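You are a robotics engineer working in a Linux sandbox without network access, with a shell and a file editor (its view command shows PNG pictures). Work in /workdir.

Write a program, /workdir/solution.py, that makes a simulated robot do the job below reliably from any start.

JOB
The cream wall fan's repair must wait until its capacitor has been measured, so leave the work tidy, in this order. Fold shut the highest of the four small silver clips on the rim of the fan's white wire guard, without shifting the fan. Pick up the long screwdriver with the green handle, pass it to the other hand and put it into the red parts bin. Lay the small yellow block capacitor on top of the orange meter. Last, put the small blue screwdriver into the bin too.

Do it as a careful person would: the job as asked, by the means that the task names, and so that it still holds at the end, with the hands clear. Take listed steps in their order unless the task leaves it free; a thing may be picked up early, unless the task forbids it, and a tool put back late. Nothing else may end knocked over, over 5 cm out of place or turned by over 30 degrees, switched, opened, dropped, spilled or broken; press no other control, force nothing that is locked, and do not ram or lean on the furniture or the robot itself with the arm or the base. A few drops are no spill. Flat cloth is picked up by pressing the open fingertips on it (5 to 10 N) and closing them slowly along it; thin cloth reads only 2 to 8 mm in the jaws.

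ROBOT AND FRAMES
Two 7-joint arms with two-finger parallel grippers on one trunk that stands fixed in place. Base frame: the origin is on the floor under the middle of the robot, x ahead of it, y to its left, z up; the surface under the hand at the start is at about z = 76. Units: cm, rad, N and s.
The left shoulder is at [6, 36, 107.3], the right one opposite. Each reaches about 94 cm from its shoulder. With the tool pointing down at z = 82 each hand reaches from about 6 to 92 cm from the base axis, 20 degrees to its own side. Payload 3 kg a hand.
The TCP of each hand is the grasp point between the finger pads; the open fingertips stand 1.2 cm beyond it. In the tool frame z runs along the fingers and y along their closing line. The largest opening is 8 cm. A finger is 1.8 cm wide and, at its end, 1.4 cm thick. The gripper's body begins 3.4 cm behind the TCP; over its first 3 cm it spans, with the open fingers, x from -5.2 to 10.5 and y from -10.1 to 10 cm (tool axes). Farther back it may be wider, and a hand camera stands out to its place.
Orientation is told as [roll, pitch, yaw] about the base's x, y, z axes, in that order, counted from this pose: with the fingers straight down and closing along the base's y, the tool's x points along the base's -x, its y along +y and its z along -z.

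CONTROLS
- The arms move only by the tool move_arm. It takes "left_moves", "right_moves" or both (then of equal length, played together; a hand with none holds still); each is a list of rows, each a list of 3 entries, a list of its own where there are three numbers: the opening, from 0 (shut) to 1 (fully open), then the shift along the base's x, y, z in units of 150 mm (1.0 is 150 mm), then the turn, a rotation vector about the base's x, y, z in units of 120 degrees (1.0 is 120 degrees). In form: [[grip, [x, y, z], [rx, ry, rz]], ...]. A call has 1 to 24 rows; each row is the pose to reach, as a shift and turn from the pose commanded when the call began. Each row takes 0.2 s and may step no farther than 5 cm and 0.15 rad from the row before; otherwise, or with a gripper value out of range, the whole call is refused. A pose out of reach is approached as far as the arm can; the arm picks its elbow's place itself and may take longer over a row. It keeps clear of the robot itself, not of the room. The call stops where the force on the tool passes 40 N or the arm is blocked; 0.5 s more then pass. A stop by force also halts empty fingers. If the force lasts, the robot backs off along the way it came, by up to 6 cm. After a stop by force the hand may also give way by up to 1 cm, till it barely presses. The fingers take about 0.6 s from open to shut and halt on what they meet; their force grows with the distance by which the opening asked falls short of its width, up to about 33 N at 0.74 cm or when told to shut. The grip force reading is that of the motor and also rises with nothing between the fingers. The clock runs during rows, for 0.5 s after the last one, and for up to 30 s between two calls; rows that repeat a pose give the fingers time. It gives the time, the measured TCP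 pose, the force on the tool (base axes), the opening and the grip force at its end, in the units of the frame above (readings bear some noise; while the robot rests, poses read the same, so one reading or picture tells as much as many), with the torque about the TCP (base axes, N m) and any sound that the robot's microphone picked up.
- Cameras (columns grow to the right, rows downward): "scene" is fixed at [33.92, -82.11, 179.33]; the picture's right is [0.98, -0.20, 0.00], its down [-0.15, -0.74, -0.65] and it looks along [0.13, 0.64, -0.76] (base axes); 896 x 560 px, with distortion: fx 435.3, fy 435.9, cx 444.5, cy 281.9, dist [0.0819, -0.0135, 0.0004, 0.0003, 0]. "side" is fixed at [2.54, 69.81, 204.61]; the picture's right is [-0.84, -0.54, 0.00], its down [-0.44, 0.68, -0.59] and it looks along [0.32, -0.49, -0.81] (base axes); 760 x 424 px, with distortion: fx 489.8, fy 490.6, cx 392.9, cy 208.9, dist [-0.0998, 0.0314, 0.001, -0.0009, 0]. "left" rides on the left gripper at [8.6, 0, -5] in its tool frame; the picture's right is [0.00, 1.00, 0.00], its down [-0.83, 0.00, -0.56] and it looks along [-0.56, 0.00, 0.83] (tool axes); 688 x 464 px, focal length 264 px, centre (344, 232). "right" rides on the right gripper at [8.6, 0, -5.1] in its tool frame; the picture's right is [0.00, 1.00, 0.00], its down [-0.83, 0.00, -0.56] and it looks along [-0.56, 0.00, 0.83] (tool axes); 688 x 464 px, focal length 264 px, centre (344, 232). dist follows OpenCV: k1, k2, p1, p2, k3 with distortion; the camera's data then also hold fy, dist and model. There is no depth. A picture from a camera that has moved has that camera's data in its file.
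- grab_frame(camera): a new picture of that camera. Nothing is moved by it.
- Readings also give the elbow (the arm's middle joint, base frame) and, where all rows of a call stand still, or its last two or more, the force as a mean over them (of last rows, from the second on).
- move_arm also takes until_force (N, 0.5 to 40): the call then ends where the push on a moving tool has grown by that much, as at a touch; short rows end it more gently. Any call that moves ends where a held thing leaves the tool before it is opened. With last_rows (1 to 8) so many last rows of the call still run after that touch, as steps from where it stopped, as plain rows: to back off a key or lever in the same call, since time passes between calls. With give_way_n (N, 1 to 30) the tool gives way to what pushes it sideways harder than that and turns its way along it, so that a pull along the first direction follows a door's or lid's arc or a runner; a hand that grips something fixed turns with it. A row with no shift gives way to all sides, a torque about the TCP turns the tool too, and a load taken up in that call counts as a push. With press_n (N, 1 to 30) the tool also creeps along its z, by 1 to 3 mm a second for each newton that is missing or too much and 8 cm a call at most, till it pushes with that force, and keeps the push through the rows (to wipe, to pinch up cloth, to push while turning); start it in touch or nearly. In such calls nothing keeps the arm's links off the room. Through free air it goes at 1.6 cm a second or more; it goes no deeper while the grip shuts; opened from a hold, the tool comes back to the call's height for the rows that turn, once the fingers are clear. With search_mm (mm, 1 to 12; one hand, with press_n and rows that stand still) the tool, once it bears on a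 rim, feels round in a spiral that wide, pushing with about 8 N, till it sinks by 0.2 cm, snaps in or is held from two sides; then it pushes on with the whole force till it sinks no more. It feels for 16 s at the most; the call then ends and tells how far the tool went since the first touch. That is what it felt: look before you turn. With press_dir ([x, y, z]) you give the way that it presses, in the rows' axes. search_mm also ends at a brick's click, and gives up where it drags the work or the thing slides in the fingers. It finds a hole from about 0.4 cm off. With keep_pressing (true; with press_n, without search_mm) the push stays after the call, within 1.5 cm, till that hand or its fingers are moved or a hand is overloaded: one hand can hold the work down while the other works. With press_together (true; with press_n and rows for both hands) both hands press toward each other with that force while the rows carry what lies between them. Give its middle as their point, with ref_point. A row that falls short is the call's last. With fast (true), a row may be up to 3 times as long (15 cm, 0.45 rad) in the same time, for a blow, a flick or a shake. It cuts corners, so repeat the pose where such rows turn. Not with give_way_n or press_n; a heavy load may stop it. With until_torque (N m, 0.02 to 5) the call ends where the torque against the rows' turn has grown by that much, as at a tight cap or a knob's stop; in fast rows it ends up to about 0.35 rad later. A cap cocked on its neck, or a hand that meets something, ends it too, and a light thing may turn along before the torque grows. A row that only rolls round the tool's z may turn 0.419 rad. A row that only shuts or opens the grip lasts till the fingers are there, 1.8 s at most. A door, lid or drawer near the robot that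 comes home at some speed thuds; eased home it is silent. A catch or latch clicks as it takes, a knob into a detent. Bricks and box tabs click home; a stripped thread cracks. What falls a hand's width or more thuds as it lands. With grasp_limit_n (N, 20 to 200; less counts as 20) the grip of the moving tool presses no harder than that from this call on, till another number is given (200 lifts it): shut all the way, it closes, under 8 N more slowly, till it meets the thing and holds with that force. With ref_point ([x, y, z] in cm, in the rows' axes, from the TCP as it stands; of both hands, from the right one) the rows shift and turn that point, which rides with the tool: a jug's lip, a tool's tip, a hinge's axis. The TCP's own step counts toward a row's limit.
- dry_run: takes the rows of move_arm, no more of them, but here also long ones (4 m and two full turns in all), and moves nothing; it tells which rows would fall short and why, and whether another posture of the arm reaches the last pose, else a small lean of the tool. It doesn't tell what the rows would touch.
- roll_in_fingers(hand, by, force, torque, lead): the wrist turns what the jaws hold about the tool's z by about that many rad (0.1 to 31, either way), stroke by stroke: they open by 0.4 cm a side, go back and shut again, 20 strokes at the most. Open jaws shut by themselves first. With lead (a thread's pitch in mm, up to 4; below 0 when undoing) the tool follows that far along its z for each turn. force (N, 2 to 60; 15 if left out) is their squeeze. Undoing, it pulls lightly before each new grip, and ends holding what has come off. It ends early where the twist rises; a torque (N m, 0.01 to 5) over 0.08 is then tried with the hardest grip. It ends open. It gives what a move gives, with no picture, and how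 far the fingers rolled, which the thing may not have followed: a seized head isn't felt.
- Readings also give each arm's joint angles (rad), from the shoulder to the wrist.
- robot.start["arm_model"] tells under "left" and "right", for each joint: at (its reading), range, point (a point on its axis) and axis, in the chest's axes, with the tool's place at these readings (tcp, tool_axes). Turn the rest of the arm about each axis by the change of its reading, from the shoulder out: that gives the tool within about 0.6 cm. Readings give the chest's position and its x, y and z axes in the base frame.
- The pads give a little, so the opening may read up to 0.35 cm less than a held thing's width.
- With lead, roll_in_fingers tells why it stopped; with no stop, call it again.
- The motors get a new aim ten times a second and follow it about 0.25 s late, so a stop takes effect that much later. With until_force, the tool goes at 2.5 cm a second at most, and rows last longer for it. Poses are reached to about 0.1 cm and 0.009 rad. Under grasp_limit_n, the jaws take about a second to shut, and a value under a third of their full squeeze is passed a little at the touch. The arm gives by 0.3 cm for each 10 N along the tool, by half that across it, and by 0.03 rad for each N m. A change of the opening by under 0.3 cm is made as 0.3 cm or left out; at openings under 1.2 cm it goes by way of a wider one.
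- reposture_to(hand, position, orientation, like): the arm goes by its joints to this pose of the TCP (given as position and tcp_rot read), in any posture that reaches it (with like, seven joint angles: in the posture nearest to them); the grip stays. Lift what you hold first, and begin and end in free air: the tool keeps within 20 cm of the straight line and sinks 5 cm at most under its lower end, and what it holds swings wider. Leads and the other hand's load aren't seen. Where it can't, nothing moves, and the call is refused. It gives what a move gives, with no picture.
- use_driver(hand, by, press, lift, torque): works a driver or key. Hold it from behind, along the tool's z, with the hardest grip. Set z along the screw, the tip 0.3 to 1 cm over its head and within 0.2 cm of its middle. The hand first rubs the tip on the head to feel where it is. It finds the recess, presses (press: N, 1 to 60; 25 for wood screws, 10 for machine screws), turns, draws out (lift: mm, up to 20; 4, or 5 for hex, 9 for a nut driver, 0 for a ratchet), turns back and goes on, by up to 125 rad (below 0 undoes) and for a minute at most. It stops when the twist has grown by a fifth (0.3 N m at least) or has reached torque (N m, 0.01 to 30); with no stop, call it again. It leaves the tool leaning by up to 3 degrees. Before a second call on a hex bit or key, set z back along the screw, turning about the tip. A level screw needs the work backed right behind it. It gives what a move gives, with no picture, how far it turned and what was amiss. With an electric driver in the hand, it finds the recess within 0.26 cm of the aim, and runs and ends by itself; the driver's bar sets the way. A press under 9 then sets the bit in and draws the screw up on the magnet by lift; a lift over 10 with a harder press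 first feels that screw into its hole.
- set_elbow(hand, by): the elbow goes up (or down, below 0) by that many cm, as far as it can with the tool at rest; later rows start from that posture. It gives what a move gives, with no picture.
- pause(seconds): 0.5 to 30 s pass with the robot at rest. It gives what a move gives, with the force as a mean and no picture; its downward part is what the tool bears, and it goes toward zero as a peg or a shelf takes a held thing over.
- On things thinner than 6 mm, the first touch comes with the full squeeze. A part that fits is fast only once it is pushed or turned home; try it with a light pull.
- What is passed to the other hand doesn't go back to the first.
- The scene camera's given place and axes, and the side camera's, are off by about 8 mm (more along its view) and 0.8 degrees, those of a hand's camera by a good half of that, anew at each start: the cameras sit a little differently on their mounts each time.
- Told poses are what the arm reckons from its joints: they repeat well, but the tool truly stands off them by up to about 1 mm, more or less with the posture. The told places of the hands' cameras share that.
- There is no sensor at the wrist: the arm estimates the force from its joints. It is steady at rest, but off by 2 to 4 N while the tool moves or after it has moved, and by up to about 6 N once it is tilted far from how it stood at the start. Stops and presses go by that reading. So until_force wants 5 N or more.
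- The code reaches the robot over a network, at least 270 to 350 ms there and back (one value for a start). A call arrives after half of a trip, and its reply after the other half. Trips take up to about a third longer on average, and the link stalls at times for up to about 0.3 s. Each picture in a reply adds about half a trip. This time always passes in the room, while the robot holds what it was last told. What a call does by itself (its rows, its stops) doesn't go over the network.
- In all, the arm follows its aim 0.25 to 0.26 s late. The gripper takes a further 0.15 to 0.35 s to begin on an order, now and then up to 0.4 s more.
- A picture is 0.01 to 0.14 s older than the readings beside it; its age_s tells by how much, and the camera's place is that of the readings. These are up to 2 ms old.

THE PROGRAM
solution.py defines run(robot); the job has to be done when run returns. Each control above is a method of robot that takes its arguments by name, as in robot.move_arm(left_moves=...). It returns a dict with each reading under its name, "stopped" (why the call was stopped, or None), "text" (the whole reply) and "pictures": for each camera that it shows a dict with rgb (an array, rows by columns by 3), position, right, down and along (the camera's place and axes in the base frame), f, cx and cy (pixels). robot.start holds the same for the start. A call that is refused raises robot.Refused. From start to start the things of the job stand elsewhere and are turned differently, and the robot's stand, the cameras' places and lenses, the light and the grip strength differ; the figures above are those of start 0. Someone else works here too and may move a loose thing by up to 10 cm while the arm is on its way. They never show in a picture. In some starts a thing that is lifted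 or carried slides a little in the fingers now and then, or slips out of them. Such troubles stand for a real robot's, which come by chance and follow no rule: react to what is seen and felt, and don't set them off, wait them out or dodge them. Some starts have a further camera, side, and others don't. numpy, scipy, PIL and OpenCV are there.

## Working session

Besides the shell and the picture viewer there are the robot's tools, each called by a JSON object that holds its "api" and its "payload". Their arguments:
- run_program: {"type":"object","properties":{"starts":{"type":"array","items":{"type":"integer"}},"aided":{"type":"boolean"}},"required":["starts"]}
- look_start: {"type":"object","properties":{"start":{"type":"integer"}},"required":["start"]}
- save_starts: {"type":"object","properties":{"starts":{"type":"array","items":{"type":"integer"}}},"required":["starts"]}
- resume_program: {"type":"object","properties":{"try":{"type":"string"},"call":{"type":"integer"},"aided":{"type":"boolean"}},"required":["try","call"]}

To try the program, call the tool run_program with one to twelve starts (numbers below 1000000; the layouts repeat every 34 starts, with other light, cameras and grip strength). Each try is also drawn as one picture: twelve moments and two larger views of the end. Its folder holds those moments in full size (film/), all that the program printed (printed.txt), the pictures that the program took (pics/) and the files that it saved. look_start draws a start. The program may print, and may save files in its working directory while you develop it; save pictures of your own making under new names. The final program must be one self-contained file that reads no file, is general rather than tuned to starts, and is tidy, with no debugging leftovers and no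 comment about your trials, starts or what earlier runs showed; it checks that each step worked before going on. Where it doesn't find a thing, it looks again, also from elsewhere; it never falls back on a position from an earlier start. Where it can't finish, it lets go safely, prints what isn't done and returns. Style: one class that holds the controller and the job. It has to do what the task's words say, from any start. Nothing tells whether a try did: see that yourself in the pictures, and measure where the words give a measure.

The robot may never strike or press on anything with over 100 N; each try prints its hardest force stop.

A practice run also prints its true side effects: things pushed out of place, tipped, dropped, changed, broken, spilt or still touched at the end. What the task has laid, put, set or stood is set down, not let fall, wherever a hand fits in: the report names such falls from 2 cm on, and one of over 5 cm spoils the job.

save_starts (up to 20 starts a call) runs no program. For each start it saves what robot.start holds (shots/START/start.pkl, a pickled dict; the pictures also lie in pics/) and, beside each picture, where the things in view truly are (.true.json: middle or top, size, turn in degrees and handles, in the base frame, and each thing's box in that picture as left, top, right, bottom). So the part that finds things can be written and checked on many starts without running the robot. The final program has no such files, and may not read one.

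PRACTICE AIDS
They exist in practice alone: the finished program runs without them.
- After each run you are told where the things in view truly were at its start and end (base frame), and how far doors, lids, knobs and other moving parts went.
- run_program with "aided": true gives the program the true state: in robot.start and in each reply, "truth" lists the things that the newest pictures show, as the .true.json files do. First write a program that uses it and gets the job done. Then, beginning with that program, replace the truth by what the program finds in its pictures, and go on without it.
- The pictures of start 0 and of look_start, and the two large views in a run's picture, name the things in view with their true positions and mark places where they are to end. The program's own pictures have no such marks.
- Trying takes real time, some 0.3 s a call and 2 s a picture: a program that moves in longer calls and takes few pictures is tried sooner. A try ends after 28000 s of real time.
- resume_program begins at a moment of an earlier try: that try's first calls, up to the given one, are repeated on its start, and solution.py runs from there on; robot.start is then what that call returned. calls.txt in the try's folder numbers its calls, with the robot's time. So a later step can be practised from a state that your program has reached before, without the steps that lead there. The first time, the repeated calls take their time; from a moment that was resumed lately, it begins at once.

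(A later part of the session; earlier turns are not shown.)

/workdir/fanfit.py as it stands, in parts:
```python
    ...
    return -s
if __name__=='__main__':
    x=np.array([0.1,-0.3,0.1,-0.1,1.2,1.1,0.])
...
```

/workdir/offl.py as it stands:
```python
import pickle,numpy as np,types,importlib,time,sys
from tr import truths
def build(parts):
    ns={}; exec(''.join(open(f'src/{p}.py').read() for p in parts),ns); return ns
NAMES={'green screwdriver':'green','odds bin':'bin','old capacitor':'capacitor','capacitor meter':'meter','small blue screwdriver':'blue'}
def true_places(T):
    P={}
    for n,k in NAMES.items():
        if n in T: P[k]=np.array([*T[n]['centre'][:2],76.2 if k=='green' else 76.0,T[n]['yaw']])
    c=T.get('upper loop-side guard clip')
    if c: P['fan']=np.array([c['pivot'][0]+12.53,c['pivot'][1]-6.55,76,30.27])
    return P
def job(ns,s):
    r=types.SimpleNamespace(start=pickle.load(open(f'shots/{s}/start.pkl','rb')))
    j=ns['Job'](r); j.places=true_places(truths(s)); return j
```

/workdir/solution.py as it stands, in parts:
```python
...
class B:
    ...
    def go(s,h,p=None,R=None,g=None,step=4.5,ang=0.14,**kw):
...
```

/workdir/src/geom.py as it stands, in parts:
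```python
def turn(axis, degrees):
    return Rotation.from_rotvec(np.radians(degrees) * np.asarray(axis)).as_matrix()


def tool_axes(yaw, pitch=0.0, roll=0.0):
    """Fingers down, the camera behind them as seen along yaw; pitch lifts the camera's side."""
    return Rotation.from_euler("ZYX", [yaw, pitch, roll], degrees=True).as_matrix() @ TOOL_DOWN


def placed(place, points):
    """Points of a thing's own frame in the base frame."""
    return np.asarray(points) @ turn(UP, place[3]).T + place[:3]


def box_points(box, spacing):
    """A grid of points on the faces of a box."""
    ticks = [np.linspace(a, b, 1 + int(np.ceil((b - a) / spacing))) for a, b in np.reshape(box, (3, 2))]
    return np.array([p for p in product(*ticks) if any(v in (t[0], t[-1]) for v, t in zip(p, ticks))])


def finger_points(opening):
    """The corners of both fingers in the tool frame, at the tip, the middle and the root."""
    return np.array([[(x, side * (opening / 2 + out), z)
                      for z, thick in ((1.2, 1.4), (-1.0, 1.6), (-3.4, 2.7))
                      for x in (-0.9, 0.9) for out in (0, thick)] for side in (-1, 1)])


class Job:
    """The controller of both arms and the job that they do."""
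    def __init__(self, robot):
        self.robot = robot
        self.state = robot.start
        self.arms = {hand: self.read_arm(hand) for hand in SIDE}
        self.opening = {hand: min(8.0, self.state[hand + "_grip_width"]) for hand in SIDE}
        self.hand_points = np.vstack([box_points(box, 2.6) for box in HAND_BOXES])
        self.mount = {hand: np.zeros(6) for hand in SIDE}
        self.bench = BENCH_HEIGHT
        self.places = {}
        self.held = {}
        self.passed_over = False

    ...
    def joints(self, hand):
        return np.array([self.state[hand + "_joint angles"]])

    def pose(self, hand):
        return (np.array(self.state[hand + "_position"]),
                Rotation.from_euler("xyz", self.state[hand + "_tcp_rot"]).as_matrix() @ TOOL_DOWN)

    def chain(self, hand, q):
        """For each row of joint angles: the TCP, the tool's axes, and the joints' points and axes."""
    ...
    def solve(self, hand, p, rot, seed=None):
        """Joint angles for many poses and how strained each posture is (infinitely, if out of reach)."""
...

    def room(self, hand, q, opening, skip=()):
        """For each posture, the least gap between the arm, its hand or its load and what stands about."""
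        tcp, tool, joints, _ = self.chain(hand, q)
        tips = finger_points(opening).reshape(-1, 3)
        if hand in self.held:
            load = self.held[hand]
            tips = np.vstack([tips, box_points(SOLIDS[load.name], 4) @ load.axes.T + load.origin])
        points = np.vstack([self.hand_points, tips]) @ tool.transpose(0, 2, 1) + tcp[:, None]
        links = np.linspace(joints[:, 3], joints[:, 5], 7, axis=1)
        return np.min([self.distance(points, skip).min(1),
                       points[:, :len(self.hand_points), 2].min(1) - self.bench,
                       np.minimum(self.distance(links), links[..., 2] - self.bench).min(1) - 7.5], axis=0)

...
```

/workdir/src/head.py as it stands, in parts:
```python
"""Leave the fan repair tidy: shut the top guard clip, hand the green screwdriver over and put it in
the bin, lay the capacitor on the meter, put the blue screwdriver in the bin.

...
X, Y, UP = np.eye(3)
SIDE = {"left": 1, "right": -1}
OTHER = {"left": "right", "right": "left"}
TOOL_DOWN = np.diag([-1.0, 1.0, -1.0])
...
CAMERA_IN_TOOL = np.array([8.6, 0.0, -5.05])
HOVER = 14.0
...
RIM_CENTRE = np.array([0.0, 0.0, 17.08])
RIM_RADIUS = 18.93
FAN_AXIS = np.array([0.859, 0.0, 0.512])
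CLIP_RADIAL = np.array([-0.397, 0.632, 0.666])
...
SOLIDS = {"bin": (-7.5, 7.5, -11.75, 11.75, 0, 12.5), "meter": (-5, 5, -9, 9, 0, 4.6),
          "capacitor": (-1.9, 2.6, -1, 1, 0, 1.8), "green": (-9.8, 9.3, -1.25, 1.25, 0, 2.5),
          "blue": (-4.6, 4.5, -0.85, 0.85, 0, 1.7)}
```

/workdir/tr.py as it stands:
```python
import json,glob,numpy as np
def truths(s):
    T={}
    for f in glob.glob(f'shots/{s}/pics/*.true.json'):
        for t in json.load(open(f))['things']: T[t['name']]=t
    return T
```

```bash
cd /workdir && python3 - <<'EOF'
s=open('src/geom.py').read()
a=s.index('    def room(self')
s=s[:a]+'''    def arm_spheres(self, hand, q):
        """Centres of spheres of 7 cm that cover the forearm, the wrist and the gripper's body."""
        tcp, tool, joints, _ = self.chain(hand, q)
        body = np.array([(0, -7, -8), (0, 7, -8), (5, 0, -7), (0, 0, -17)]) @ tool.transpose(0, 2, 1) + tcp[:, None]
        return np.hstack([np.linspace(joints[:, 3], joints[:, 5], 7, axis=1), body])

    def room(self, hand, q, opening, skip=()):
        """For each posture, the least gap between the arm, its hand or its load and what stands about."""
        tcp, tool, _, _ = self.chain(hand, q)
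        tips = finger_points(opening).reshape(-1, 3)
        if hand in self.held:
            load = self.held[hand]
            tips = np.vstack([tips, box_points(SOLIDS[load.name], 4) @ load.axes.T + load.origin])
        points = np.vstack([self.hand_points, tips]) @ tool.transpose(0, 2, 1) + tcp[:, None]
        links = self.arm_spheres(hand, q)[:, :7]
        gaps = [self.distance(points, skip), points[:, :len(self.hand_points), 2] - self.bench,
                self.distance(links) - 7.5, links[..., 2] - self.bench - 7.5]
        if "arm" not in skip:
            for centre in self.arm_spheres(OTHER[hand], self.joints(OTHER[hand]))[0]:
                gaps += [np.linalg.norm(points[:, ::3] - centre, axis=-1) - 7,
                         np.linalg.norm(links - centre, axis=-1) - 14]
        return np.hstack(gaps).min(1)

    def costs(self, hand, p, rot, opening, skip=(), margin=1.5, entry=HOVER * UP):
        """The postures from which poses are entered, and what speaks against each pose."""
        q, cost = self.solve(hand, p, rot)
        ok = np.isfinite(cost)
        if ok.any():
            room = self.room(hand, q[ok], opening, skip)
            q[ok], strain = self.solve(hand, (p + entry)[ok], rot[ok], q[ok])
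            cost[ok] += strain + np.where(room > margin / 8, 6 * np.maximum(0, 1 - room / margin) ** 2, np.inf)
        return q, cost

    def choose(self, hand, options, opening, **limits):
        """The best of some poses, each a namespace with p, rot and a penalty; it gets its posture as q."""
        p, rot = np.array([o.p for o in options]), np.array([o.rot for o in options])
        q, cost = self.costs(hand, p, rot, opening, **limits)
        cost += [o.penalty for o in options] + 0.03 * np.abs(q - self.joints(hand)).max(1)
        best = cost.argmin()
        if not np.isfinite(cost[best]):
            raise RuntimeError(f"the {hand} hand has no clear way there")
        options[best].q, options[best].cost = q[best], cost[best]
        return options[best]
'''
open('src/geom.py','w').write(s)
EOF
cat > src/motion.py <<'EOF'

    # ---- motion

    def command(self, control, **arguments):
        """Call a control, keep its readings and notice a load that has left the fingers."""
        try:
            self.state = getattr(self.robot, control)(**arguments)
        except self.robot.Refused as refusal:
            raise RuntimeError(f"a move was refused: {refusal}") from None
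        for hand, load in list(self.held.items()):
            if self.state[hand + "_grip_width"] < 0.4 * load.width:
                del self.held[hand]
                raise RuntimeError(f"the {load.name} left the {hand} hand")

    def glide(self, hand, p, rot=None, step=3.0, **limits):
        """Move in a straight line. Tells whether nothing stopped the hand."""
        while True:
            here, axes = self.pose(hand)
            shift = p - here
            twist = np.zeros(3) if rot is None else Rotation.from_matrix(rot @ axes.T).as_rotvec()
            count = 1 + int(max(np.linalg.norm(shift) / step, np.linalg.norm(twist) / 0.12))
            rows = [[self.opening[hand] / 8, (shift * k / count / 15).tolist(),
                     (twist * k / count / np.radians(120)).tolist()] for k in range(1, min(count, 24) + 1)]
            self.command("move_arm", **{hand + "_moves": rows}, **limits)
            if self.state["stopped"] or count <= 24:
                return not self.state["stopped"]
            if np.linalg.norm(self.pose(hand)[0] - here) < 0.05 * np.linalg.norm(shift):
                return False

    def grip(self, hand, opening):
        """Set the fingers' opening and return the width that they stop at."""
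        self.opening[hand] = opening
        self.command("move_arm", **{hand + "_moves": [[opening / 8, [0, 0, 0], [0, 0, 0]]] * 2})
        return self.state[hand + "_grip_width"]

    def travel(self, hand, p, rot, q):
        """Go to a pose by the joints, rising first as far as it takes to pass over what stands about."""
        here, axes = self.pose(hand)
        routes = []
        for level in self.bench + np.arange(14, 60, 5):
            ends = np.array([here, p])
            ends[:, 2] = np.maximum(ends[:, 2], level)
            angles, strain = self.solve(hand, ends, np.array([axes, rot]), np.vstack([self.joints(hand), q]))
            if np.isfinite(strain).all():
                room = self.room(hand, np.linspace(*angles, 16)[1:-1], self.opening[hand]).min()
                routes.append((min(room, 4.0), ends, angles[1]))
                if room > 4.0:
                    break
        room, (start, end), like = max(routes, key=lambda route: route[0], default=(0, (here, p), q))
        if room < 0.5:
            raise RuntimeError(f"the {hand} arm has no clear way")
        if start[2] > here[2] + 0.5:
            self.glide(hand, start)
        self.command("reposture_to", hand=hand, position=end.tolist(), like=like.tolist(),
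                     orientation=Rotation.from_matrix(rot @ TOOL_DOWN).as_euler("xyz").tolist())
        if end[2] > p[2] + 0.1 and not self.state["stopped"]:
            self.glide(hand, p, rot)
        if np.linalg.norm(self.pose(hand)[0] - p) > 1.0:
            raise RuntimeError(f"the {hand} arm was stopped on its way")

    def go_to(self, hand, p, rot):
        q, strain = self.solve(hand, np.array([p]), np.array([rot]))
        if not np.isfinite(strain[0]):
            raise RuntimeError(f"a pose is out of the {hand} arm's reach")
        self.travel(hand, np.asarray(p, float), rot, q[0])

    def park(self, hand):
        p = np.array([34.0, 66.0 * SIDE[hand], self.bench + 46])
        if np.linalg.norm(self.pose(hand)[0] - p) > 2:
            self.go_to(hand, p, tool_axes(0))

    def release(self, hand, way_out):
        """Open the fingers a little and draw the hand back."""
        load = self.held.pop(hand)
        self.grip(hand, load.width + 1.6)
        self.glide(hand, self.pose(hand)[0] + 0.25 * way_out, step=1.0)
        self.glide(hand, self.pose(hand)[0] + 0.75 * way_out)
EOF
cat > src/steps.py <<'EOF'

    # ---- looking about

    def look_at(self, hand, target, distance, yaws=range(0, 360, 30), pitches=(20, 0, 40), rolls=(0,)):
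        """Take a picture of a point from the easiest of the given directions."""
        options = []
        for yaw, pitch, roll in product(yaws, pitches, rolls):
            rot = tool_axes(yaw, pitch, roll)
            options.append(SimpleNamespace(p=target - rot @ (CAMERA_IN_TOOL + distance * SIGHT), rot=rot,
                                           penalty=0.02 * (abs(pitch - pitches[0]) + abs(roll - rolls[0]))))
        best = self.choose(hand, options, self.opening[hand], margin=6, entry=0 * UP)
        self.travel(hand, best.p, best.rot, best.q)
        return self.snap(hand)

    def survey(self):
        """Calibrate both hand cameras on the bench's grain and find the things of the job."""
        views = [self.snap(hand) for hand in SIDE]
        for hand in ("right", "left"):
            self.park(OTHER[hand])
            side = SIDE[hand]
            middle = np.array([43.0, 20.0 * side, self.bench])
            views += [self.look_at(hand, middle, distance, [yaw * side], [pitch], [roll * side])
                      for yaw, pitch, roll, distance in SURVEY]
            self.calibrate(hand, views[-len(SURVEY):], middle)
        for name in ("bin", "meter", "fan", "green", "capacitor", "blue"):
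            place = self.locate(name, views)
            if place is not None:
                self.places[name] = place

    def find(self, name, hand):
        """Look for a thing where it was last seen, and then all over the bench."""
        spots = [np.array([x, y * SIDE[hand], self.bench]) for x, y in SEARCH]
        if name in self.places:
            spots.insert(0, self.places[name][:3])
        for spot in spots:
            try:
                view = self.look_at(hand, spot, 36)
            except RuntimeError:
                continue
            place = self.locate(name, [view])
            if place is not None:
                self.places[name] = place
                return
        raise RuntimeError(f"the {name} is nowhere to be seen")

    def still_there(self, name, hand, slack):
        """Look once more from where the hand is. Tells whether the thing is where it was thought to be."""
        before = self.places[name]
        place = self.locate(name, [self.snap(hand)], before)
        if place is None:
            raise RuntimeError(f"the {name} is no longer in sight")
        self.places[name] = place
        corners = box_points(SOLIDS[name], 30)
        return np.abs(placed(place, corners) - placed(before, corners))[:, :2].max() < slack

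    # ---- the clip

    def shut_clip(self):
        """Draw the shut fingertips across the rim, so that they fold the clip over."""
        hand = "left"
        self.grip(hand, 8)
        if "fan" not in self.places:
            self.find("fan", hand)
        hinge = placed(self.places["fan"], RIM_CENTRE + RIM_RADIUS * CLIP_RADIAL)
        views = [self.look_at(hand, hinge, distance, self.places["fan"][3] + yaw + np.array([0, -15, 15]),
                              pitch + np.array([0, -10, -20, -30]), (0, -15, 15))
                 for yaw, pitch, distance in CLIP_VIEWS]
        self.places["fan"] = place = self.locate("fan", views, self.places["fan"])
        hinge = placed(place, RIM_CENTRE + RIM_RADIUS * CLIP_RADIAL)
        axis, radial = np.array([FAN_AXIS, CLIP_RADIAL]) @ turn(UP, place[3]).T
        rot = np.column_stack([-axis, np.cross(radial, axis), -radial])

        def tips_at(lead, height):
            return hinge + (lead - 0.9) * axis + (height + 1.2) * radial

        self.grip(hand, 0)
        self.go_to(hand, tips_at(-1.9, 9), rot)
        self.snap(hand)
        self.glide(hand, tips_at(-1.9, 3), rot)
        self.snap(hand)
        clicked = False
        for height in (0.7, 0.4):
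            free = self.glide(hand, tips_at(-1.9, height), rot, step=0.5, until_force=6)
            for lead in np.arange(-0.4, 1.0, 0.17):
                if clicked or not free:
                    break
                free = self.glide(hand, tips_at(lead, height), rot, step=0.3, until_force=6)
                clicked = "click" in self.state["text"]
            self.glide(hand, self.pose(hand)[0] - 0.6 * axis + 0.6 * radial, step=0.3)
            self.glide(hand, tips_at(-1.9, 3), rot, step=1.0)
            if clicked:
                break
        self.snap(hand)
        self.glide(hand, tips_at(-1.9, 9), rot)
        if not clicked:
            raise RuntimeError("the clip did not click shut")

    # ---- picking up and putting down

    def plan_grasp(self, name, hand):
        """The easiest way to take a thing that lies on the bench without touching anything else."""
        place, grasp = self.places[name], GRASPS[name, hand]
        options = []
        for (yaw, opening, dislike), pitch, skew, along in product(
                grasp["sides"], grasp["pitches"], (0, -12, 12, -24, 24), grasp["along"]):
            axes = tool_axes(yaw, pitch)
            lowest = (finger_points(0) @ axes.T)[..., 2].min()
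            tcp = np.array([along, 0, SOLIDS[name][5] / 2]) - 0.5 * axes[:, 2]
            tcp[2] = max(tcp[2], grasp["floor"] - lowest)
            options.append(SimpleNamespace(
                p=placed(place, tcp), rot=turn(UP, place[3] + skew) @ axes, opening=opening,
                load=SimpleNamespace(name=name, axes=axes.T, origin=-tcp @ axes),
                penalty=dislike + 0.03 * abs(pitch - grasp["pitches"][0]) + 0.06 * abs(skew)
                + 0.4 * abs(along - grasp["along"][0])))
        return self.choose(hand, options, min(o.opening for o in options), skip=[name], margin=2)

    def pick(self, name, hand):
        self.park(OTHER[hand])
        self.grip(hand, 8)
        self.find(name, hand)
        for _ in range(3):
            grasp = self.plan_grasp(name, hand)
            self.travel(hand, grasp.p + HOVER * UP, grasp.rot, grasp.q)
            before = self.places[name]
            if not self.still_there(name, hand, 1.0):
                continue
            place = self.places[name]
            rot = turn(UP, place[3] - before[3]) @ grasp.rot
            p = placed(place, (grasp.p - before[:3]) @ turn(UP, before[3]))
            self.opening[hand] = grasp.opening
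            self.glide(hand, p + 3 * UP, rot)
            if not (self.glide(hand, p, rot, step=0.5, until_force=8) and self.still_there(name, hand, 0.8)):
                self.glide(hand, p + HOVER * UP)
                self.grip(hand, 8)
                self.still_there(name, hand, 1.0)
                continue
            grasp.load.width = self.grip(hand, 0)
            if grasp.load.width < 0.08:
                raise RuntimeError(f"the fingers closed beside the {name}")
            self.held[hand] = grasp.load
            del self.places[name]
            self.glide(hand, p + 3 * UP, step=1.0)
            self.glide(hand, p + HOVER * UP)
            return
        raise RuntimeError(f"the {name} did not stay where it was seen")

    def hand_over(self):
        """The right hand holds the green screwdriver out, and the left takes it by the shaft."""
        load = self.held["right"]
        self.check_load("right")
        take_axes = turn(X, -90) @ tool_axes(0, GRASPS["green", "left"]["pitches"][0])
        take_tcp = np.array([GRASPS["green", "left"]["along"][0], 0, 1.25]) - 0.5 * take_axes[:, 2]
        heading, roll, *spot = np.array(list(product(
            (-20, 10, 40, 70), (20, 45), range(42, 76, 8), range(-20, 30, 8), (10, 15, 20, 26)))).T
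        axes = Rotation.from_euler("ZX", np.column_stack([heading, roll]), degrees=True).as_matrix()
        origin = np.column_stack(spot) + self.bench * UP
        give_rot, take_rot = axes @ load.axes.T, axes @ take_axes
        give_p, take_p = origin - give_rot @ load.origin, origin + axes @ take_tcp
        give_q, give_cost = self.costs("right", give_p, give_rot, 5.5, margin=5)
        take_q, take_cost = self.costs("left", take_p, take_rot, 4, ["arm"], 5, -9 * take_rot[:, :, 2])
        beneath = np.hstack([np.linspace(self.pose("right")[0], origin, 6, axis=1),
                             np.linspace(give_p, take_p, 3, axis=1)])
        beneath[..., 2] = self.bench + 1
        cost = give_cost + take_cost + 0.08 * spot[2] + 0.25 * np.maximum(0, 9 - self.distance(beneath).min(1))
        best = cost.argmin()
        if not np.isfinite(cost[best]):
            raise RuntimeError("there is no room for passing the screwdriver")
        self.travel("right", give_p[best], give_rot[best], give_q[best])
        self.grip("left", 5)
        self.travel("left", take_p[best] - 9 * take_rot[best][:, 2], take_rot[best], take_q[best])
        self.check_load("right", ["right", "left"])
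        p, rot = self.pose("right")
        axes = rot @ load.axes
        if not self.glide("left", p + rot @ load.origin + axes @ take_tcp, axes @ take_axes, 1.0, until_force=8):
            raise RuntimeError("the left hand was stopped before the screwdriver")
        self.snap("left")
        width = self.grip("left", 0)
        if width < 0.08:
            raise RuntimeError("the left hand closed beside the shaft")
        self.held["left"] = SimpleNamespace(name="green", axes=take_axes.T, origin=-take_tcp @ take_axes, width=width)
        self.passed_over = True
        self.release("right", -9 * rot[:, 2])
        self.park("right")

    def put(self, hand, target, options_at, touch):
        """Carry the load to a bin or the meter, lower it till it is down, and let go."""
        self.park(OTHER[hand])
        load = self.held[hand]
        if target not in self.places:
            self.find(target, hand)
        for _ in range(4):
            best = self.choose(hand, options_at(self.places[target]), load.width + 1.6, skip=[target], margin=2,
                               entry=18 * UP)
            self.travel(hand, best.p + 18 * UP, best.rot, best.q)
            if not (self.check_load(hand) and self.still_there(target, hand, 1.0)):
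                continue
            best = min(options_at(self.places[target]),
                       key=lambda o: np.linalg.norm(o.p - best.p) + 20 * np.abs(o.rot - best.rot).max())
            self.glide(hand, best.p + 18 * UP, best.rot)
            free = self.glide(hand, best.p - touch * UP, best.rot, step=0.8, until_force=7)
            above = self.pose(hand)[0][2] - best.p[2]
            if above < 1.0 and not (free and touch) and self.still_there(target, hand, 1.0):
                if not free:
                    self.glide(hand, self.pose(hand)[0] + 0.1 * UP)
                self.release(hand, 18 * UP)
                return
            self.glide(hand, best.p + 18 * UP)
            self.still_there(target, hand, 1.0)
        raise RuntimeError(f"the {load.name} could not be set down at the {target}")

    def confirm(self, name, hand, target, height):
        """Look whether a thing lies within the outline of the bin or the meter."""
        place = self.places[target]
        self.grip(hand, 8)
        view = self.look_at(hand, place[:3] + height * UP, 34)
        seen = self.locate(name, [view], place + [0, 0, height, 0])
        if seen is None or (np.abs((seen[:3] - place[:3]) @ turn(UP, place[3]))[:2] > SOLIDS[target][1:4:2]).any():
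            raise RuntimeError(f"the {name} is not at the {target}")

    # ---- the job

    def stow_green(self):
        """The hand's body stays above the bin's rim while the hanging handle reaches the floor."""
        def options_at(place):
            return [SimpleNamespace(p=placed(place, [0, 5.8 * way, 9.5]), rot=tool_axes(place[3] + 90 * way),
                                    penalty=0) for way in (1, -1)]

        if not self.held:
            self.pick("green", "left" if self.passed_over else "right")
        if not self.passed_over:
            self.hand_over()
        self.put("left", "bin", options_at, 0)
        self.confirm("green", "left", "bin", 0.7)

    def lay_capacitor(self):
        """It goes across the meter's middle, well away from the test key."""
        def options_at(place):
            load, options = self.held["left"], []
            for yaw, skew in product((0, 180), (0, -15, 15)):
                rot = turn(UP, place[3] + yaw + skew) @ load.axes.T
                options.append(SimpleNamespace(p=placed(place, [0, 0.35, 3.85]) - rot @ load.origin, rot=rot,
                                               penalty=0.1 * abs(skew)))
            return options

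        if not self.held:
            self.pick("capacitor", "left")
        self.put("left", "meter", options_at, 1.2)
        self.confirm("capacitor", "left", "meter", 3.85)

    def stow_blue(self):
        """The hand dips lengthwise into the bin, leaning so that its camera stays over a side wall."""
        def options_at(place):
            return [SimpleNamespace(p=placed(place, [-3.9 * way, -2.3, 4.3]), penalty=0,
                                    rot=tool_axes(place[3] + 90 - 90 * way, 28, -8 * way)) for way in (1, -1)]

        if not self.held:
            self.pick("blue", "right")
        self.put("right", "bin", options_at, 0)
        self.confirm("blue", "right", "bin", 0.7)

    def back_off(self):
        """After a failed attempt, take the hands up and away from whatever they were at."""
        for hand in SIDE:
            if hand not in self.held:
                self.grip(hand, max(self.opening[hand], self.state[hand + "_grip_width"] + 1.5) if self.opening[hand] < 6 else 8)
            p, rot = self.pose(hand)
            if p[2] < self.bench + HOVER:
                self.glide(hand, p + HOVER * UP)

    def run(self):
        steps = [("find the things", self.survey), ("shut the clip", self.shut_clip),
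                 ("pass the green screwdriver over and put it in the bin", self.stow_green),
                 ("lay the capacitor on the meter", self.lay_capacitor),
                 ("put the blue screwdriver in the bin", self.stow_blue)]
        failures = 0
        while steps and failures < 4:
            try:
                if failures:
                    self.back_off()
                steps[0][1]()
                steps, failures = steps[1:], 0
            except RuntimeError as trouble:
                print(f"Trying to {steps[0][0]}: {trouble}.")
                failures += 1
        for hand in SIDE:
            self.park(hand)
        print("Not done: " + "; ".join(title for title, _ in steps) + "." if steps else "All done.")


def run(robot):
    Job(robot).run()
EOF
cat >> src/head.py <<'EOF'

# Ways to take a thing: the hand's yaw on it (with the opening and a penalty), its pitch, the spot along
# the thing and the gap under the fingertips. The first of each list is preferred.
GRASPS = {
    ("green", "right"): dict(sides=[(180, 5.5, 0)], pitches=(30, 20, 40, 10), along=(-5.5, -6.5, -7.5), floor=0.35),
    ("green", "left"): dict(sides=[(0, 4, 0)], pitches=(33, 42), along=(7.1, 6.1), floor=0.2),
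    ("capacitor", "left"): dict(sides=[(0, 4.5, 0), (180, 4.5, 0), (90, 6.5, 1.5), (270, 6.5, 1.5)],
                                pitches=(0, 15, 30, -15, -25, -35), along=(0,), floor=0.55),
    ("blue", "right"): dict(sides=[(0, 4.2, 0)], pitches=(0, -10, 10, -20, 20), along=(-2.5,), floor=0.25)}

SIGHT = np.array([-0.342, 0.0, 0.94])
SURVEY = [(0, 0, 0, 46), (35, 40, 0, 36), (-20, 20, 0, 44), (-90, 25, 15, 36), (-165, 20, -10, 36)]
SEARCH = [(42, 0), (42, 30), (65, 10), (42, -25), (65, -10), (65, 35), (85, 15)]
CLIP_VIEWS = [(0, 15, 26), (-70, 20, 22), (20, -10, 22), (-120, 10, 22)]
EOF
cat > src/vis0.py <<'EOF'

    # ---- vision

    def snap(self, hand):
        self.last_reply = reply = self.robot.grab_frame(camera=hand)
        picture = reply["pictures"][hand]
        return SimpleNamespace(hand=hand, picture=picture, tool=self.pose(hand), opening=self.state[hand + "_grip_width"])
EOF
cat > src/dev.py <<'EOF'


import pickle, sys, traceback, time
NAMES={'green screwdriver':'green','odds bin':'bin','old capacitor':'capacitor','capacitor meter':'meter','small blue screwdriver':'blue'}
def _place(k,t):
    if k=='fan': return np.array([t['pivot'][0]+12.53,t['pivot'][1]-6.55,76,30.27])
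    return np.array([*t['centre'][:2],76.2 if k=='green' and t['centre'][2]>77.3 else 76.0,t['yaw']])
class Dev(Job):
    TRUTH=True
    def __init__(s,robot):
        super().__init__(robot); s.n=0; s.tr={}; s.note(robot.start)
    def note(s,r):
        out={}
        for t in r.get('truth') or []:
            k='fan' if t['name']=='upper loop-side guard clip' else NAMES.get(t['name'],t['name'])
            out[k]=t
        s.tr.update(out); return out
    def snap(s,hand):
        v=super().snap(hand); now=s.note(s.last_reply)
        f=sys._getframe(1); tags=[]
        while f and f.f_code.co_name!='run':
            if f.f_code.co_name not in('<listcomp>',): tags.append(f.f_code.co_name)
            f=f.f_back
        tag='.'.join(reversed(tags))
        p=dict(s.last_reply['pictures'][hand]); rgb=p.pop('rgb')
        held={h:dict(vars(l)) for h,l in s.held.items()}
        pickle.dump(dict(hand=hand,tag=tag,pic=p,png=cv2.imencode('.png',rgb[...,::-1])[1],truth=now,alltruth=dict(s.tr),held=held,
            poses={h:s.pose(h) for h in SIDE},widths={h:s.state[h+'_grip_width'] for h in SIDE},joints={h:s.joints(h) for h in SIDE},places=dict(s.places),mount=dict(s.mount),bench=s.bench),open(f'v{s.n:03d}.pkl','wb'))
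        print(f'  [pic {s.n} {hand} {tag}]'); s.n+=1
        return v
    def command(s,control,**a):
        try: super().command(control,**a)
        finally:
            st=s.state; h=a.get('hand') or ('left' if 'left_moves' in a else 'right')
            extra=[l for l in st['text'].split('\n') if 'heard' in l or 'reach' in l]
            print(f"  {st['clock']:.0f} {sys._getframe(2).f_code.co_name}/{control[:4]} {h[0]} {np.round(st[h+'_position'],1).tolist()} F{np.round(st[h+'_wrist_force'],0).tolist()} w{st[h+'_grip_width']} g{st[h+'_finger_force']:.0f} q{np.round(st[h+'_joint angles'],1).tolist()}",st['stopped'] or '',*extra)
    def locate(s,name,views,near=None):
        if not s.TRUTH: return super().locate(name,views,near)
        return _place(name,s.tr[name]) if name in s.tr else None
    def calibrate(s,*a):
        if not s.TRUTH: return super().calibrate(*a)
    def check_load(s,hand,cams=None):
        if not s.TRUTH: return super().check_load(hand,cams)
        for c in cams or [hand]: s.snap(c)
        l=s.held[hand]; p,R=s.pose(hand); t=s.tr[l.name]
        c=p+R@(l.origin+l.axes@[0,0,SOLIDS[l.name][5]/2]); d=R@l.axes[:,0]
        print('  load',l.name,'believed',c.round(1),'yaw %.0f el %.0f'%(np.degrees(np.arctan2(d[1],d[0])),np.degrees(np.arcsin(d[2]))),'true',t['centre'],t.get('yaw'),t.get('tilt'))
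        return True
def run(robot):
    Dev(robot).run()
EOF
cat > mk.sh <<'EOF'
#!/bin/bash
# usage: mk.sh parts...
cd /workdir; rm -f solution.py; for p in "$@"; do cat src/$p.py >> solution.py; done; python3 -m py_compile solution.py && wc -l solution.py
EOF
chmod +x mk.sh; ./mk.sh head geom motion vis0 steps dev
cat > fake.py <<'EOF'
from offl import *
import copy,io,contextlib
from scipy.spatial.transform import Rotation
def sim(ns,s,verbose=False):
    TD=ns['TOOL_DOWN']
    class R:
        class Refused(Exception): pass
        def __init__(r): r.start=pickle.load(open(f'shots/{s}/start.pkl','rb')); r.st={k:v for k,v in r.start.items()}; r.st['stopped']=None; r.st['text']='click'; r.minroom=99
        def setq(r,h,q):
            t,Q,_,_=r.j.chain(h,q[None]); r.st=dict(r.st); r.st[h+'_joint angles']=q.tolist(); r.st[h+'_position']=t[0].tolist(); r.st[h+'_tcp_rot']=Rotation.from_matrix(Q[0]@TD).as_euler('xyz').tolist()
        def reposture_to(r,hand,position,orientation,like):
            r.setq(hand,np.array(like)); r.st['stopped']=None; return r.st
        def move_arm(r,left_moves=None,right_moves=None,**k):
            h='left' if left_moves else 'right'; row=(left_moves or right_moves)[-1]; p,Q=r.j.pose(h)
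            q,c=r.j.solve(h,(p+np.array(row[1])*15)[None],(Rotation.from_rotvec(np.array(row[2])*np.radians(120)).as_matrix()@Q)[None],r.j.joints(h))
            if not np.isfinite(c[0]): print('UNREACH',h,p)
            r.setq(h,q[0]); r.st[h+'_grip_width']=max(row[0]*8,1.0); r.st['stopped']=None
            if k.get('until_force')==7 and sys._getframe(4).f_code.co_name=='lay_capacitor': r.st['stopped']='force'
            return r.st
    class J(ns['Job']):
        def snap(j,h): return None
        def calibrate(j,*a): pass
        def locate(j,name,v,near=None): return TP[name].copy()
        def check_load(j,*a): return True
        def confirm(j,*a): pass
        def plan_grasp(j,name,hand):
            g=super().plan_grasp(name,hand); e=Rotation.from_matrix(ns['turn'](ns['UP'],-j.places[name][3])@g.rot@TD).as_euler('ZYX',degrees=True)
            print(name,'yaw/pitch',e[:2].round(),'cost %.1f'%g.cost,end=' | '); return g
        def choose(j,hand,o,*a,**k):
            b=super().choose(hand,o,*a,**k)
            if sys._getframe(1).f_code.co_name=='put': print('put %.1f'%b.cost,end=' | ')
            if sys._getframe(2).f_code.co_name=='shut_clip': print('v%.1f'%b.cost,end=' ')
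            return b
        def release(j,hand,w):
            if hand=='right' and len(j.held)==2:
                p,Q=j.pose(hand); d=Q@j.held[hand].axes[:,0]; print('HO',p.round(),'hd %.0f'%np.degrees(np.arctan2(d[1],d[0])),end=' | ')
            super().release(hand,w)
    TP=true_places(truths(s)); r=R(); r.j=J(r); t=time.time(); print(s,end=': '); r.j.run(); print('   %.1fs'%(time.time()-t))
if __name__=='__main__':
    ns=build(['head','geom','motion','steps'])
    for s in [int(a) for a in sys.argv[1:]] or range(34): sim(ns,s)
EOF
python3 fake.py 0 19 29
```

```text
643 solution.py
0: v0.6 v0.6 v0.1 v0.4 green yaw/pitch [180.  30.] cost 0.3 | HO [ 57. -26.  87.] hd 70 | put 0.1 | capacitor yaw/pitch [180.   0.] cost 0.1 | put 3.3 | UNREACH left [30.78315595 23.50572484 81.268     ]
blue yaw/pitch [0. 0.] cost 0.1 | put 0.5 | All done.
   6.7s
19: v0.6 v0.5 v0.1 v0.4 green yaw/pitch [180.  30.] cost 0.2 | HO [44. 29. 92.] hd -20 | put 0.0 | Trying to lay the capacitor on the meter: the left hand has no clear way there.
Trying to lay the capacitor on the meter: the left hand has no clear way there.
Trying to lay the capacitor on the meter: the left hand has no clear way there.
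Trying to lay the capacitor on the meter: the left hand has no clear way there.
Not done: lay the capacitor on the meter; put the blue screwdriver in the bin.
   7.1s
29: Trying to shut the clip: the left hand has no clear way there.
Trying to shut the clip: the left hand has no clear way there.
Trying to shut the clip: the left hand has no clear way there.
Trying to shut the clip: the left hand has no clear way there.
Not done: shut the clip; pass the green screwdriver over and put it in the bin; lay the capacitor on the meter; put the blue screwdriver in the bin.
   1.1s
```

```bash
cd /workdir && python3 - <<'EOF'
import re
s=open('src/steps.py').read()
def rep(a,b,cnt=1):
    global s
    assert a in s,a
    s=s.replace(a,b,cnt)
a=s.index('    def look_at(');b=s.index('    def survey(')
s=s[:a]+'''    def look_at(self, hand, target, distance, sight=-UP, yaws=range(0, 360, 30)):
        """Take a picture of a point, looking along the given line of sight as nearly as is easy."""
        options = []
        for yaw, pitch, roll in product(yaws, range(-40, 81, 20), (-40, -20, 0, 20, 40)):
            rot = tool_axes(yaw, pitch, roll)
            options.append(SimpleNamespace(p=target - rot @ (CAMERA_IN_TOOL + distance * SIGHT), rot=rot,
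                                           penalty=4 * np.linalg.norm(rot @ SIGHT - sight) + 0.003 * abs(roll)))
        best = self.choose(hand, options, self.opening[hand], margin=6, entry=0 * UP)
        self.travel(hand, best.p, best.rot, best.q)
        return self.snap(hand)

'''+s[b:]
rep('''self.look_at(hand, middle, distance, [yaw * side], [pitch], [roll * side])
                      for yaw, pitch, roll, distance in SURVEY]''','''self.look_at(hand, middle, distance, np.multiply(sight, (1, side, 1)), [yaw * side])
                      for sight, yaw, distance in SURVEY]''')
a=s.index('        views = [self.look_at(hand, hinge');b=s.index('        self.places["fan"] = place = ')
s=s[:a]+'''        views = [self.look_at(hand, hinge, 20, turn(UP, self.places["fan"][3]) @ sight) for sight in CLIP_SIGHTS]
'''+s[b:]
a=s.index('    def plan_grasp(');b=s.index('    def pick(')
s=s[:a]+'''    def plan_grasp(self, name, hand):
        """The easiest way to take a thing from the bench, and to set it down, without touching anything else."""
        place, grasp = self.places[name], GRASPS[name]
        if name == "green" and hand == "left":
            grasp = GRASPS["shaft"]
        found = []
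        for (yaw, opening, dislike), pitch in product(grasp["sides"], grasp["pitches"]):
            axes, options = tool_axes(yaw, pitch), []
            lowest = (finger_points(0) @ axes.T)[..., 2].min()
            for skew, along in product((0, -12, 12, -24, 24), grasp["along"]):
                tcp = np.array([along, 0, SOLIDS[name][5] / 2]) - 0.5 * axes[:, 2]
                tcp[2] = max(tcp[2], grasp["floor"] - lowest)
                options.append(SimpleNamespace(
                    p=placed(place, tcp), rot=turn(UP, place[3] + skew) @ axes, opening=opening,
                    load=SimpleNamespace(name=name, axes=axes.T, origin=-tcp @ axes),
                    penalty=dislike + 0.03 * abs(pitch - grasp["pitches"][0]) + 0.06 * abs(skew)
                    + 0.4 * abs(along - grasp["along"][0])))
            try:
                best = self.choose(hand, options, opening, skip=[name, "arm"], margin=2)
                if name == "capacitor" and "meter" in self.places:
                    best.cost += self.choose(hand, self.put_poses(best.load), opening, skip=["meter", "arm"]).cost
            except RuntimeError:
                continue
            best.hand = hand
            found.append(best)
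        return min(found, key=lambda o: o.cost, default=SimpleNamespace(cost=np.inf, hand=hand))

'''+s[b:]
rep('''            grasp = self.plan_grasp(name, hand)
''','''            grasp = self.plan_grasp(name, hand)
            if not np.isfinite(grasp.cost):
                raise RuntimeError(f"the {hand} hand can't get at the {name}")
''')
s=s.replace('GRASPS["green", "left"]','GRASPS["shaft"]')
rep('''    def put(self, hand, target, options_at, touch):''','''    def put_poses(self, load):
        """The tool's poses for setting a load down."""
        if load.name == "capacitor":
            place, options = self.places["meter"], []
            for yaw, skew in product((0, 180), (0, -15, 15)):
                rot = turn(UP, place[3] + yaw + skew) @ load.axes.T
                options.append(SimpleNamespace(p=placed(place, [0, 0.35, 3.85]) - rot @ load.origin, rot=rot,
                                               penalty=0.1 * abs(skew)))
            return options
        place = self.places["bin"]
        if load.name == "green":
            return [SimpleNamespace(p=placed(place, [0, 5.8 * way, 9.5]), rot=tool_axes(place[3] + 90 * way),
                                    penalty=0) for way in (1, -1)]
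        return [SimpleNamespace(p=placed(place, [-3.9 * way, -2.3, 4.3]), penalty=0,
                                rot=tool_axes(place[3] + 90 - 90 * way, 28, -8 * way)) for way in (1, -1)]

    def put(self, hand, target, touch):''')
s=s.replace('options_at(self.places[target])','self.put_poses(load)')
a=s.index('    def stow_green(');b=s.index('    def back_off(')
s=s[:a]+'''    def stow_green(self):
        if not self.held:
            self.pick("green", "left" if self.passed_over else "right")
        if not self.passed_over:
            self.hand_over()
        self.put("left", "bin", 0)
        self.confirm("green", "left", "bin", 0.7)

    def lay_capacitor(self):
        if not self.held:
            if "capacitor" not in self.places:
                self.find("capacitor", "left")
            self.pick("capacitor", min((self.plan_grasp("capacitor", hand) for hand in SIDE), key=lambda o: o.cost).hand)
        hand, = self.held
        self.put(hand, "meter", 1.2)
        self.confirm("capacitor", hand, "meter", 3.85)

    def stow_blue(self):
        if not self.held:
            self.pick("blue", "right")
        self.put("right", "bin", 0)
        self.confirm("blue", "right", "bin", 0.7)

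'''+s[b:]
open('src/steps.py','w').write(s)
s=open('src/head.py').read()
a=s.index('GRASPS = {')
s=s[:a]+'''GRASPS = {
    "green": dict(sides=[(180, 5.5, 0)], pitches=(30, 20, 40, 10), along=(-5.5, -6.5, -7.5), floor=0.35),
    "shaft": dict(sides=[(0, 4, 0)], pitches=(33, 42), along=(7.1, 6.1), floor=0.2),
    "capacitor": dict(sides=[(0, 4.5, 0), (180, 4.5, 0), (90, 6.5, 1.5), (270, 6.5, 1.5)],
                      pitches=(0, 15, 30, 45, -15, -30), along=(0,), floor=0.55),
    "blue": dict(sides=[(0, 4.2, 0)], pitches=(0, -10, 10, -20, 20), along=(-2.5,), floor=0.25)}

SIGHT = np.array([-0.342, 0.0, 0.94])
SURVEY = [((0.34, 0, -0.94), 0, 46), ((-0.28, -0.2, -0.94), 35, 36), ((0, 0, -1), -20, 44),
          ((0.34, 0, -0.94), -90, 36), ((0, -0.34, -0.94), -165, 36)]
SEARCH = [(42, 0), (42, 30), (65, 10), (42, -25), (65, -10), (65, 35), (85, 15)]
CLIP_SIGHTS = [(0, 0, -1), (0.51, 0, -0.86), (0.92, 0, -0.39), (0.4, -0.63, -0.67)]
'''
open('src/head.py','w').write(s)
s=open('fake.py').read()
rep('''g=super().plan_grasp(name,hand); e=''','''g=super().plan_grasp(name,hand)
            if sys._getframe(1).f_code.co_name!='pick' or not np.isfinite(g.cost): return g
            e=''')
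rep("print(name,'yaw/pitch',","print(name,hand[0],")
open('fake.py','w').write(s)
EOF
(python3 fake.py $(seq 0 16) > /tmp/f1.txt &  python3 fake.py $(seq 17 33) > /tmp/f2.txt; wait); cat /tmp/f1.txt /tmp/f2.txt | tr -d '\n' | sed 's/\([0-9]\)s\([0-9]*:\)/\1s\n\2/g'
```

```text
0: v0.0 v0.7 v0.6 v0.4 green r [180.  30.] cost 0.3 | HO [ 57. -26.  87.] hd 70 | put 0.1 | capacitor r [0. 0.] cost 0.1 | put 0.0 | blue r [0. 0.] cost 0.1 | put 0.5 | All done.   17.1s
1: v0.1 v0.7 v0.6 v0.3 green r [180.  30.] cost 0.2 | HO [ 65. -18.  87.] hd 70 | put 0.1 | capacitor r [180.  15.] cost 0.6 | put 0.0 | blue r [ 0. 20.] cost 1.5 | put 0.0 | All done.   15.4s
2: v0.1 v0.7 v0.6 v0.3 green r [180.  30.] cost 0.2 | HO [52. 26. 93.] hd 10 | put 0.0 | capacitor r [-168.   30.] cost 2.9 | put 0.1 | blue r [0. 0.] cost 0.2 | put 0.2 | All done.   13.8s
3: v0.0 v0.7 v0.6 v0.4 green r [180.  30.] cost 0.2 | HO [44. 29. 92.] hd -20 | put 0.0 | capacitor r [0. 0.] cost 3.3 | put 0.0 | blue r [-24.  20.] cost 5.8 | put 0.1 | All done.   14.5s
4: v0.0 v0.7 v0.6 v0.4 green r [180.  30.] cost 0.2 | HO [36. 29. 93.] hd -20 | put 0.0 | capacitor r [180.   0.] cost 0.1 | put 0.1 | Trying to put the blue screwdriver in the bin: the right hand can't get at the blue.Trying to put the blue screwdriver in the bin: the right hand can't get at the blue.Trying to put the blue screwdriver in the bin: the right hand can't get at the blue.Trying to put the blue screwdriver in the bin: the right hand can't get at the blue.Not done: put the blue screwdriver in the bin.   18.9s
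5: v0.1 v0.7 v0.6 v0.5 green r [180.  30.] cost 0.3 | HO [62. 24. 93.] hd 40 | put 0.0 | capacitor l [180.   0.] cost 0.9 | put 0.2 | blue r [ 0. 20.] cost 1.6 | put 0.1 | All done.   18.2s
6: v0.1 v0.7 v0.6 v0.5 green r [180.  30.] cost 0.3 | HO [62. 16. 93.] hd 40 | put 0.0 | capacitor r [12. 30.] cost 1.7 | put 0.1 | blue r [-0. 20.] cost 1.2 | put 0.0 | All done.   14.7s
7: v0.0 v0.6 v0.6 v0.4 green r [180.  30.] cost 0.3 | HO [36. 10. 93.] hd 10 | put 0.0 | capacitor r [0. 0.] cost 0.2 | put 0.1 | blue r [0. 0.] cost 0.8 | put 0.6 | All done.   17.6s
8: v0.1 v0.7 v0.6 v0.5 green r [180.  30.] cost 0.3 | HO [62. 24. 93.] hd 40 | put 0.0 | capacitor l [90. 30.] cost 2.6 | put 0.1 | blue r [-0. 20.] cost 0.9 | put 0.0 | All done.   15.5s
9: v0.1 v0.7 v0.6 v0.4 green r [180.  30.] cost 0.3 | HO [52.  2. 93.] hd 10 | put 0.7 | capacitor l [  0. -15.] cost 0.9 | put 0.3 | blue r [ 0. 20.] cost 0.6 | put 0.4 | All done.   15.4s
10: v0.0 v0.7 v0.6 v0.4 green r [180.  30.] cost 0.3 | HO [ 65. -26.  87.] hd 70 | put 0.1 | capacitor r [180.  30.] cost 1.0 | put 0.0 | blue r [0. 0.] cost 0.5 | put 0.6 | All done.   15.3s
11: v0.0 v0.7 v0.6 v0.4 green r [180.  30.] cost 0.2 | HO [ 65. -26.  87.] hd 70 | put 0.1 | capacitor r [ 0. 15.] cost 0.6 | put 0.0 | blue r [0. 0.] cost 0.5 | put 0.1 | All done.   18.5s
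12: v0.0 v0.7 v0.6 v0.4 green r [180.  30.] cost 0.2 | HO [44. 10. 93.] hd 10 | put 0.0 | capacitor l [24. 45.] cost 3.2 | put 0.1 | blue r [0. 0.] cost 0.4 | put 0.1 | All done.   16.5s
13: v0.1 v0.7 v0.6 v0.5 green r [180.  30.] cost 0.3 | HO [44. 13. 93.] hd -20 | put 0.0 | capacitor r [-168.   30.] cost 1.7 | put 0.1 | blue r [ 0. 20.] cost 1.6 | put 0.0 | All done.   17.4s
14: v0.1 v0.7 v0.6 v0.3 green r [180.  30.] cost 0.2 | HO [44. 21. 93.] hd -20 | put 0.0 | capacitor l [180.  15.] cost 0.9 | put 0.1 | blue r [ 12. -20.] cost 2.7 | put 0.1 | All done.   22.8s
15: v0.0 v0.7 v0.6 v0.4 green r [180.  30.] cost 0.2 | HO [36. 10. 93.] hd 10 | put 0.0 | capacitor r [180.   0.] cost 0.1 | put 0.0 | Trying to put the blue screwdriver in the bin: the right hand can't get at the blue.Trying to put the blue screwdriver in the bin: the right hand can't get at the blue.Trying to put the blue screwdriver in the bin: the right hand can't get at the blue.Trying to put the blue screwdriver in the bin: the right hand can't get at the blue.Not done: put the blue screwdriver in the bin.   26.7s
16: v0.0 v0.7 v0.6 v0.4 green r [180.  30.] cost 0.2 | HO [44. 18. 93.] hd 10 | put 0.1 | capacitor r [-0. 45.] cost 3.4 | put 0.5 | blue r [ 12. -10.] cost 1.6 | put 0.1 | All done.   19.9s
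17: v0.0 v0.7 v0.6 v0.4 green r [180.  30.] cost 0.3 | HO [44.  2. 93.] hd 10 | put 0.0 | capacitor r [0. 0.] cost 0.2 | put 0.0 | blue r [0. 0.] cost 0.5 | put 0.2 | All done.   15.9s
18: v0.0 v0.7 v0.6 v0.4 green r [180.  30.] cost 0.3 | HO [36. 10. 93.] hd 10 | put 0.0 | capacitor r [-24.  15.] cost 2.9 | put 0.1 | blue r [24. 20.] cost 4.4 | put 0.3 | All done.   14.3s
19: v0.0 v0.7 v0.6 v0.4 green r [180.  30.] cost 0.2 | HO [44. 29. 92.] hd -20 | put 0.0 | capacitor l [-78. -30.] cost 6.0 | put 0.2 | blue r [24. 20.] cost 7.6 | put 0.1 | All done.   12.5s
20: v0.0 v0.7 v0.6 v0.4 green r [180.  30.] cost 0.2 | HO [46. 24. 93.] hd 40 | put 0.0 | capacitor l [ 0. 30.] cost 2.0 | put 0.1 | blue r [-0. 10.] cost 1.1 | put 0.0 | All done.   14.1s
21: v0.1 v0.7 v0.6 v0.4 green r [180.  30.] cost 0.3 | HO [52. 18. 93.] hd 10 | put 0.0 | capacitor r [180.   0.] cost 0.1 | put 0.0 | blue r [12. 20.] cost 2.4 | put 0.3 | All done.   16.6s
22: v0.1 v0.7 v0.6 v0.3 green r [180.  30.] cost 0.2 | HO [52. 18. 93.] hd 10 | put 0.0 | capacitor l [ 90. -15.] cost 2.2 | put 0.2 | blue r [ 12. -10.] cost 3.0 | put 0.2 | All done.   15.3s
23: v0.1 v0.7 v0.6 v0.3 green r [180.  30.] cost 0.2 | HO [52. 10. 93.] hd 10 | put 0.0 | capacitor r [90.  0.] cost 1.6 | put 0.1 | blue r [-0. 20.] cost 0.8 | put 0.0 | All done.   16.6s
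24: v0.0 v0.7 v0.6 v0.4 green r [180.  30.] cost 0.2 | HO [36. 13. 93.] hd -20 | put 0.0 | capacitor r [0. 0.] cost 0.1 | put 0.1 | blue r [  0. -20.] cost 1.9 | put 0.3 | All done.   16.7s
25: v0.1 v0.7 v0.6 v0.3 green r [180.  30.] cost 0.2 | HO [52. 18. 93.] hd 10 | put 0.0 | capacitor l [0. 0.] cost 0.1 | put 0.1 | blue r [-0. 10.] cost 1.9 | put 0.1 | All done.   17.0s
26: v0.0 v0.7 v0.6 v0.4 green r [180.  30.] cost 0.2 | HO [ 65. -26.  87.] hd 70 | put 0.1 | capacitor r [-90.   0.] cost 1.6 | put 0.1 | blue r [-0. 10.] cost 0.8 | put 0.1 | All done.   15.8s
27: v0.0 v0.7 v0.6 v0.4 green r [180.  30.] cost 0.2 | HO [44. 10. 93.] hd 10 | put 0.0 | capacitor r [180.  30.] cost 1.1 | put 0.0 | blue r [0. 0.] cost 0.3 | put 0.7 | All done.   15.0s
28: v0.1 v0.7 v0.6 v0.5 green r [180.  30.] cost 0.3 | HO [44. 29. 93.] hd -20 | put 0.0 | capacitor l [  0. -15.] cost 0.6 | put 0.1 | blue r [ 0. 10.] cost 1.0 | put 0.0 | All done.   17.7s
29: v1.4 v0.7 v0.6 v0.5 Trying to pass the green screwdriver over and put it in the bin: the right hand can't get at the green.Trying to pass the green screwdriver over and put it in the bin: the right hand can't get at the green.Trying to pass the green screwdriver over and put it in the bin: the right hand can't get at the green.Trying to pass the green screwdriver over and put it in the bin: the right hand can't get at the green.Not done: pass the green screwdriver over and put it in the bin; lay the capacitor on the meter; put the blue screwdriver in the bin.   6.4s
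30: v0.0 v0.7 v0.6 v0.4 green r [180.  30.] cost 0.3 | HO [ 57. -26.  87.] hd 70 | put 0.1 | capacitor r [-156.   30.] cost 2.7 | put 0.0 | blue r [-0. 20.] cost 1.9 | put 0.2 | All done.   16.8s
31: v0.0 v0.6 v0.6 v0.4 green r [180.  30.] cost 0.2 | HO [ 57. -26.  87.] hd 70 | put 0.1 | capacitor l [180.  30.] cost 1.9 | put 0.7 | blue r [0. 0.] cost 0.6 | put 0.2 | All done.   17.6s
32: v0.0 v0.7 v0.6 v0.4 green r [180.  30.] cost 0.3 | HO [36. 18. 93.] hd 10 | put 0.1 | capacitor l [180.   0.] cost 1.0 | put 0.8 | blue r [ -0. -20.] cost 1.6 | put 0.6 | All done.   19.0s
33: v1.4 v0.7 v0.6 v0.5 green r [180.  40.] cost 1.1 | HO [ 62. -25.  87.] hd 40 | put 0.0 | capacitor l [0. 0.] cost 0.1 | put 0.1 | blue r [0. 0.] cost 0.9 | put 0.1 | All done.   22.1s
```

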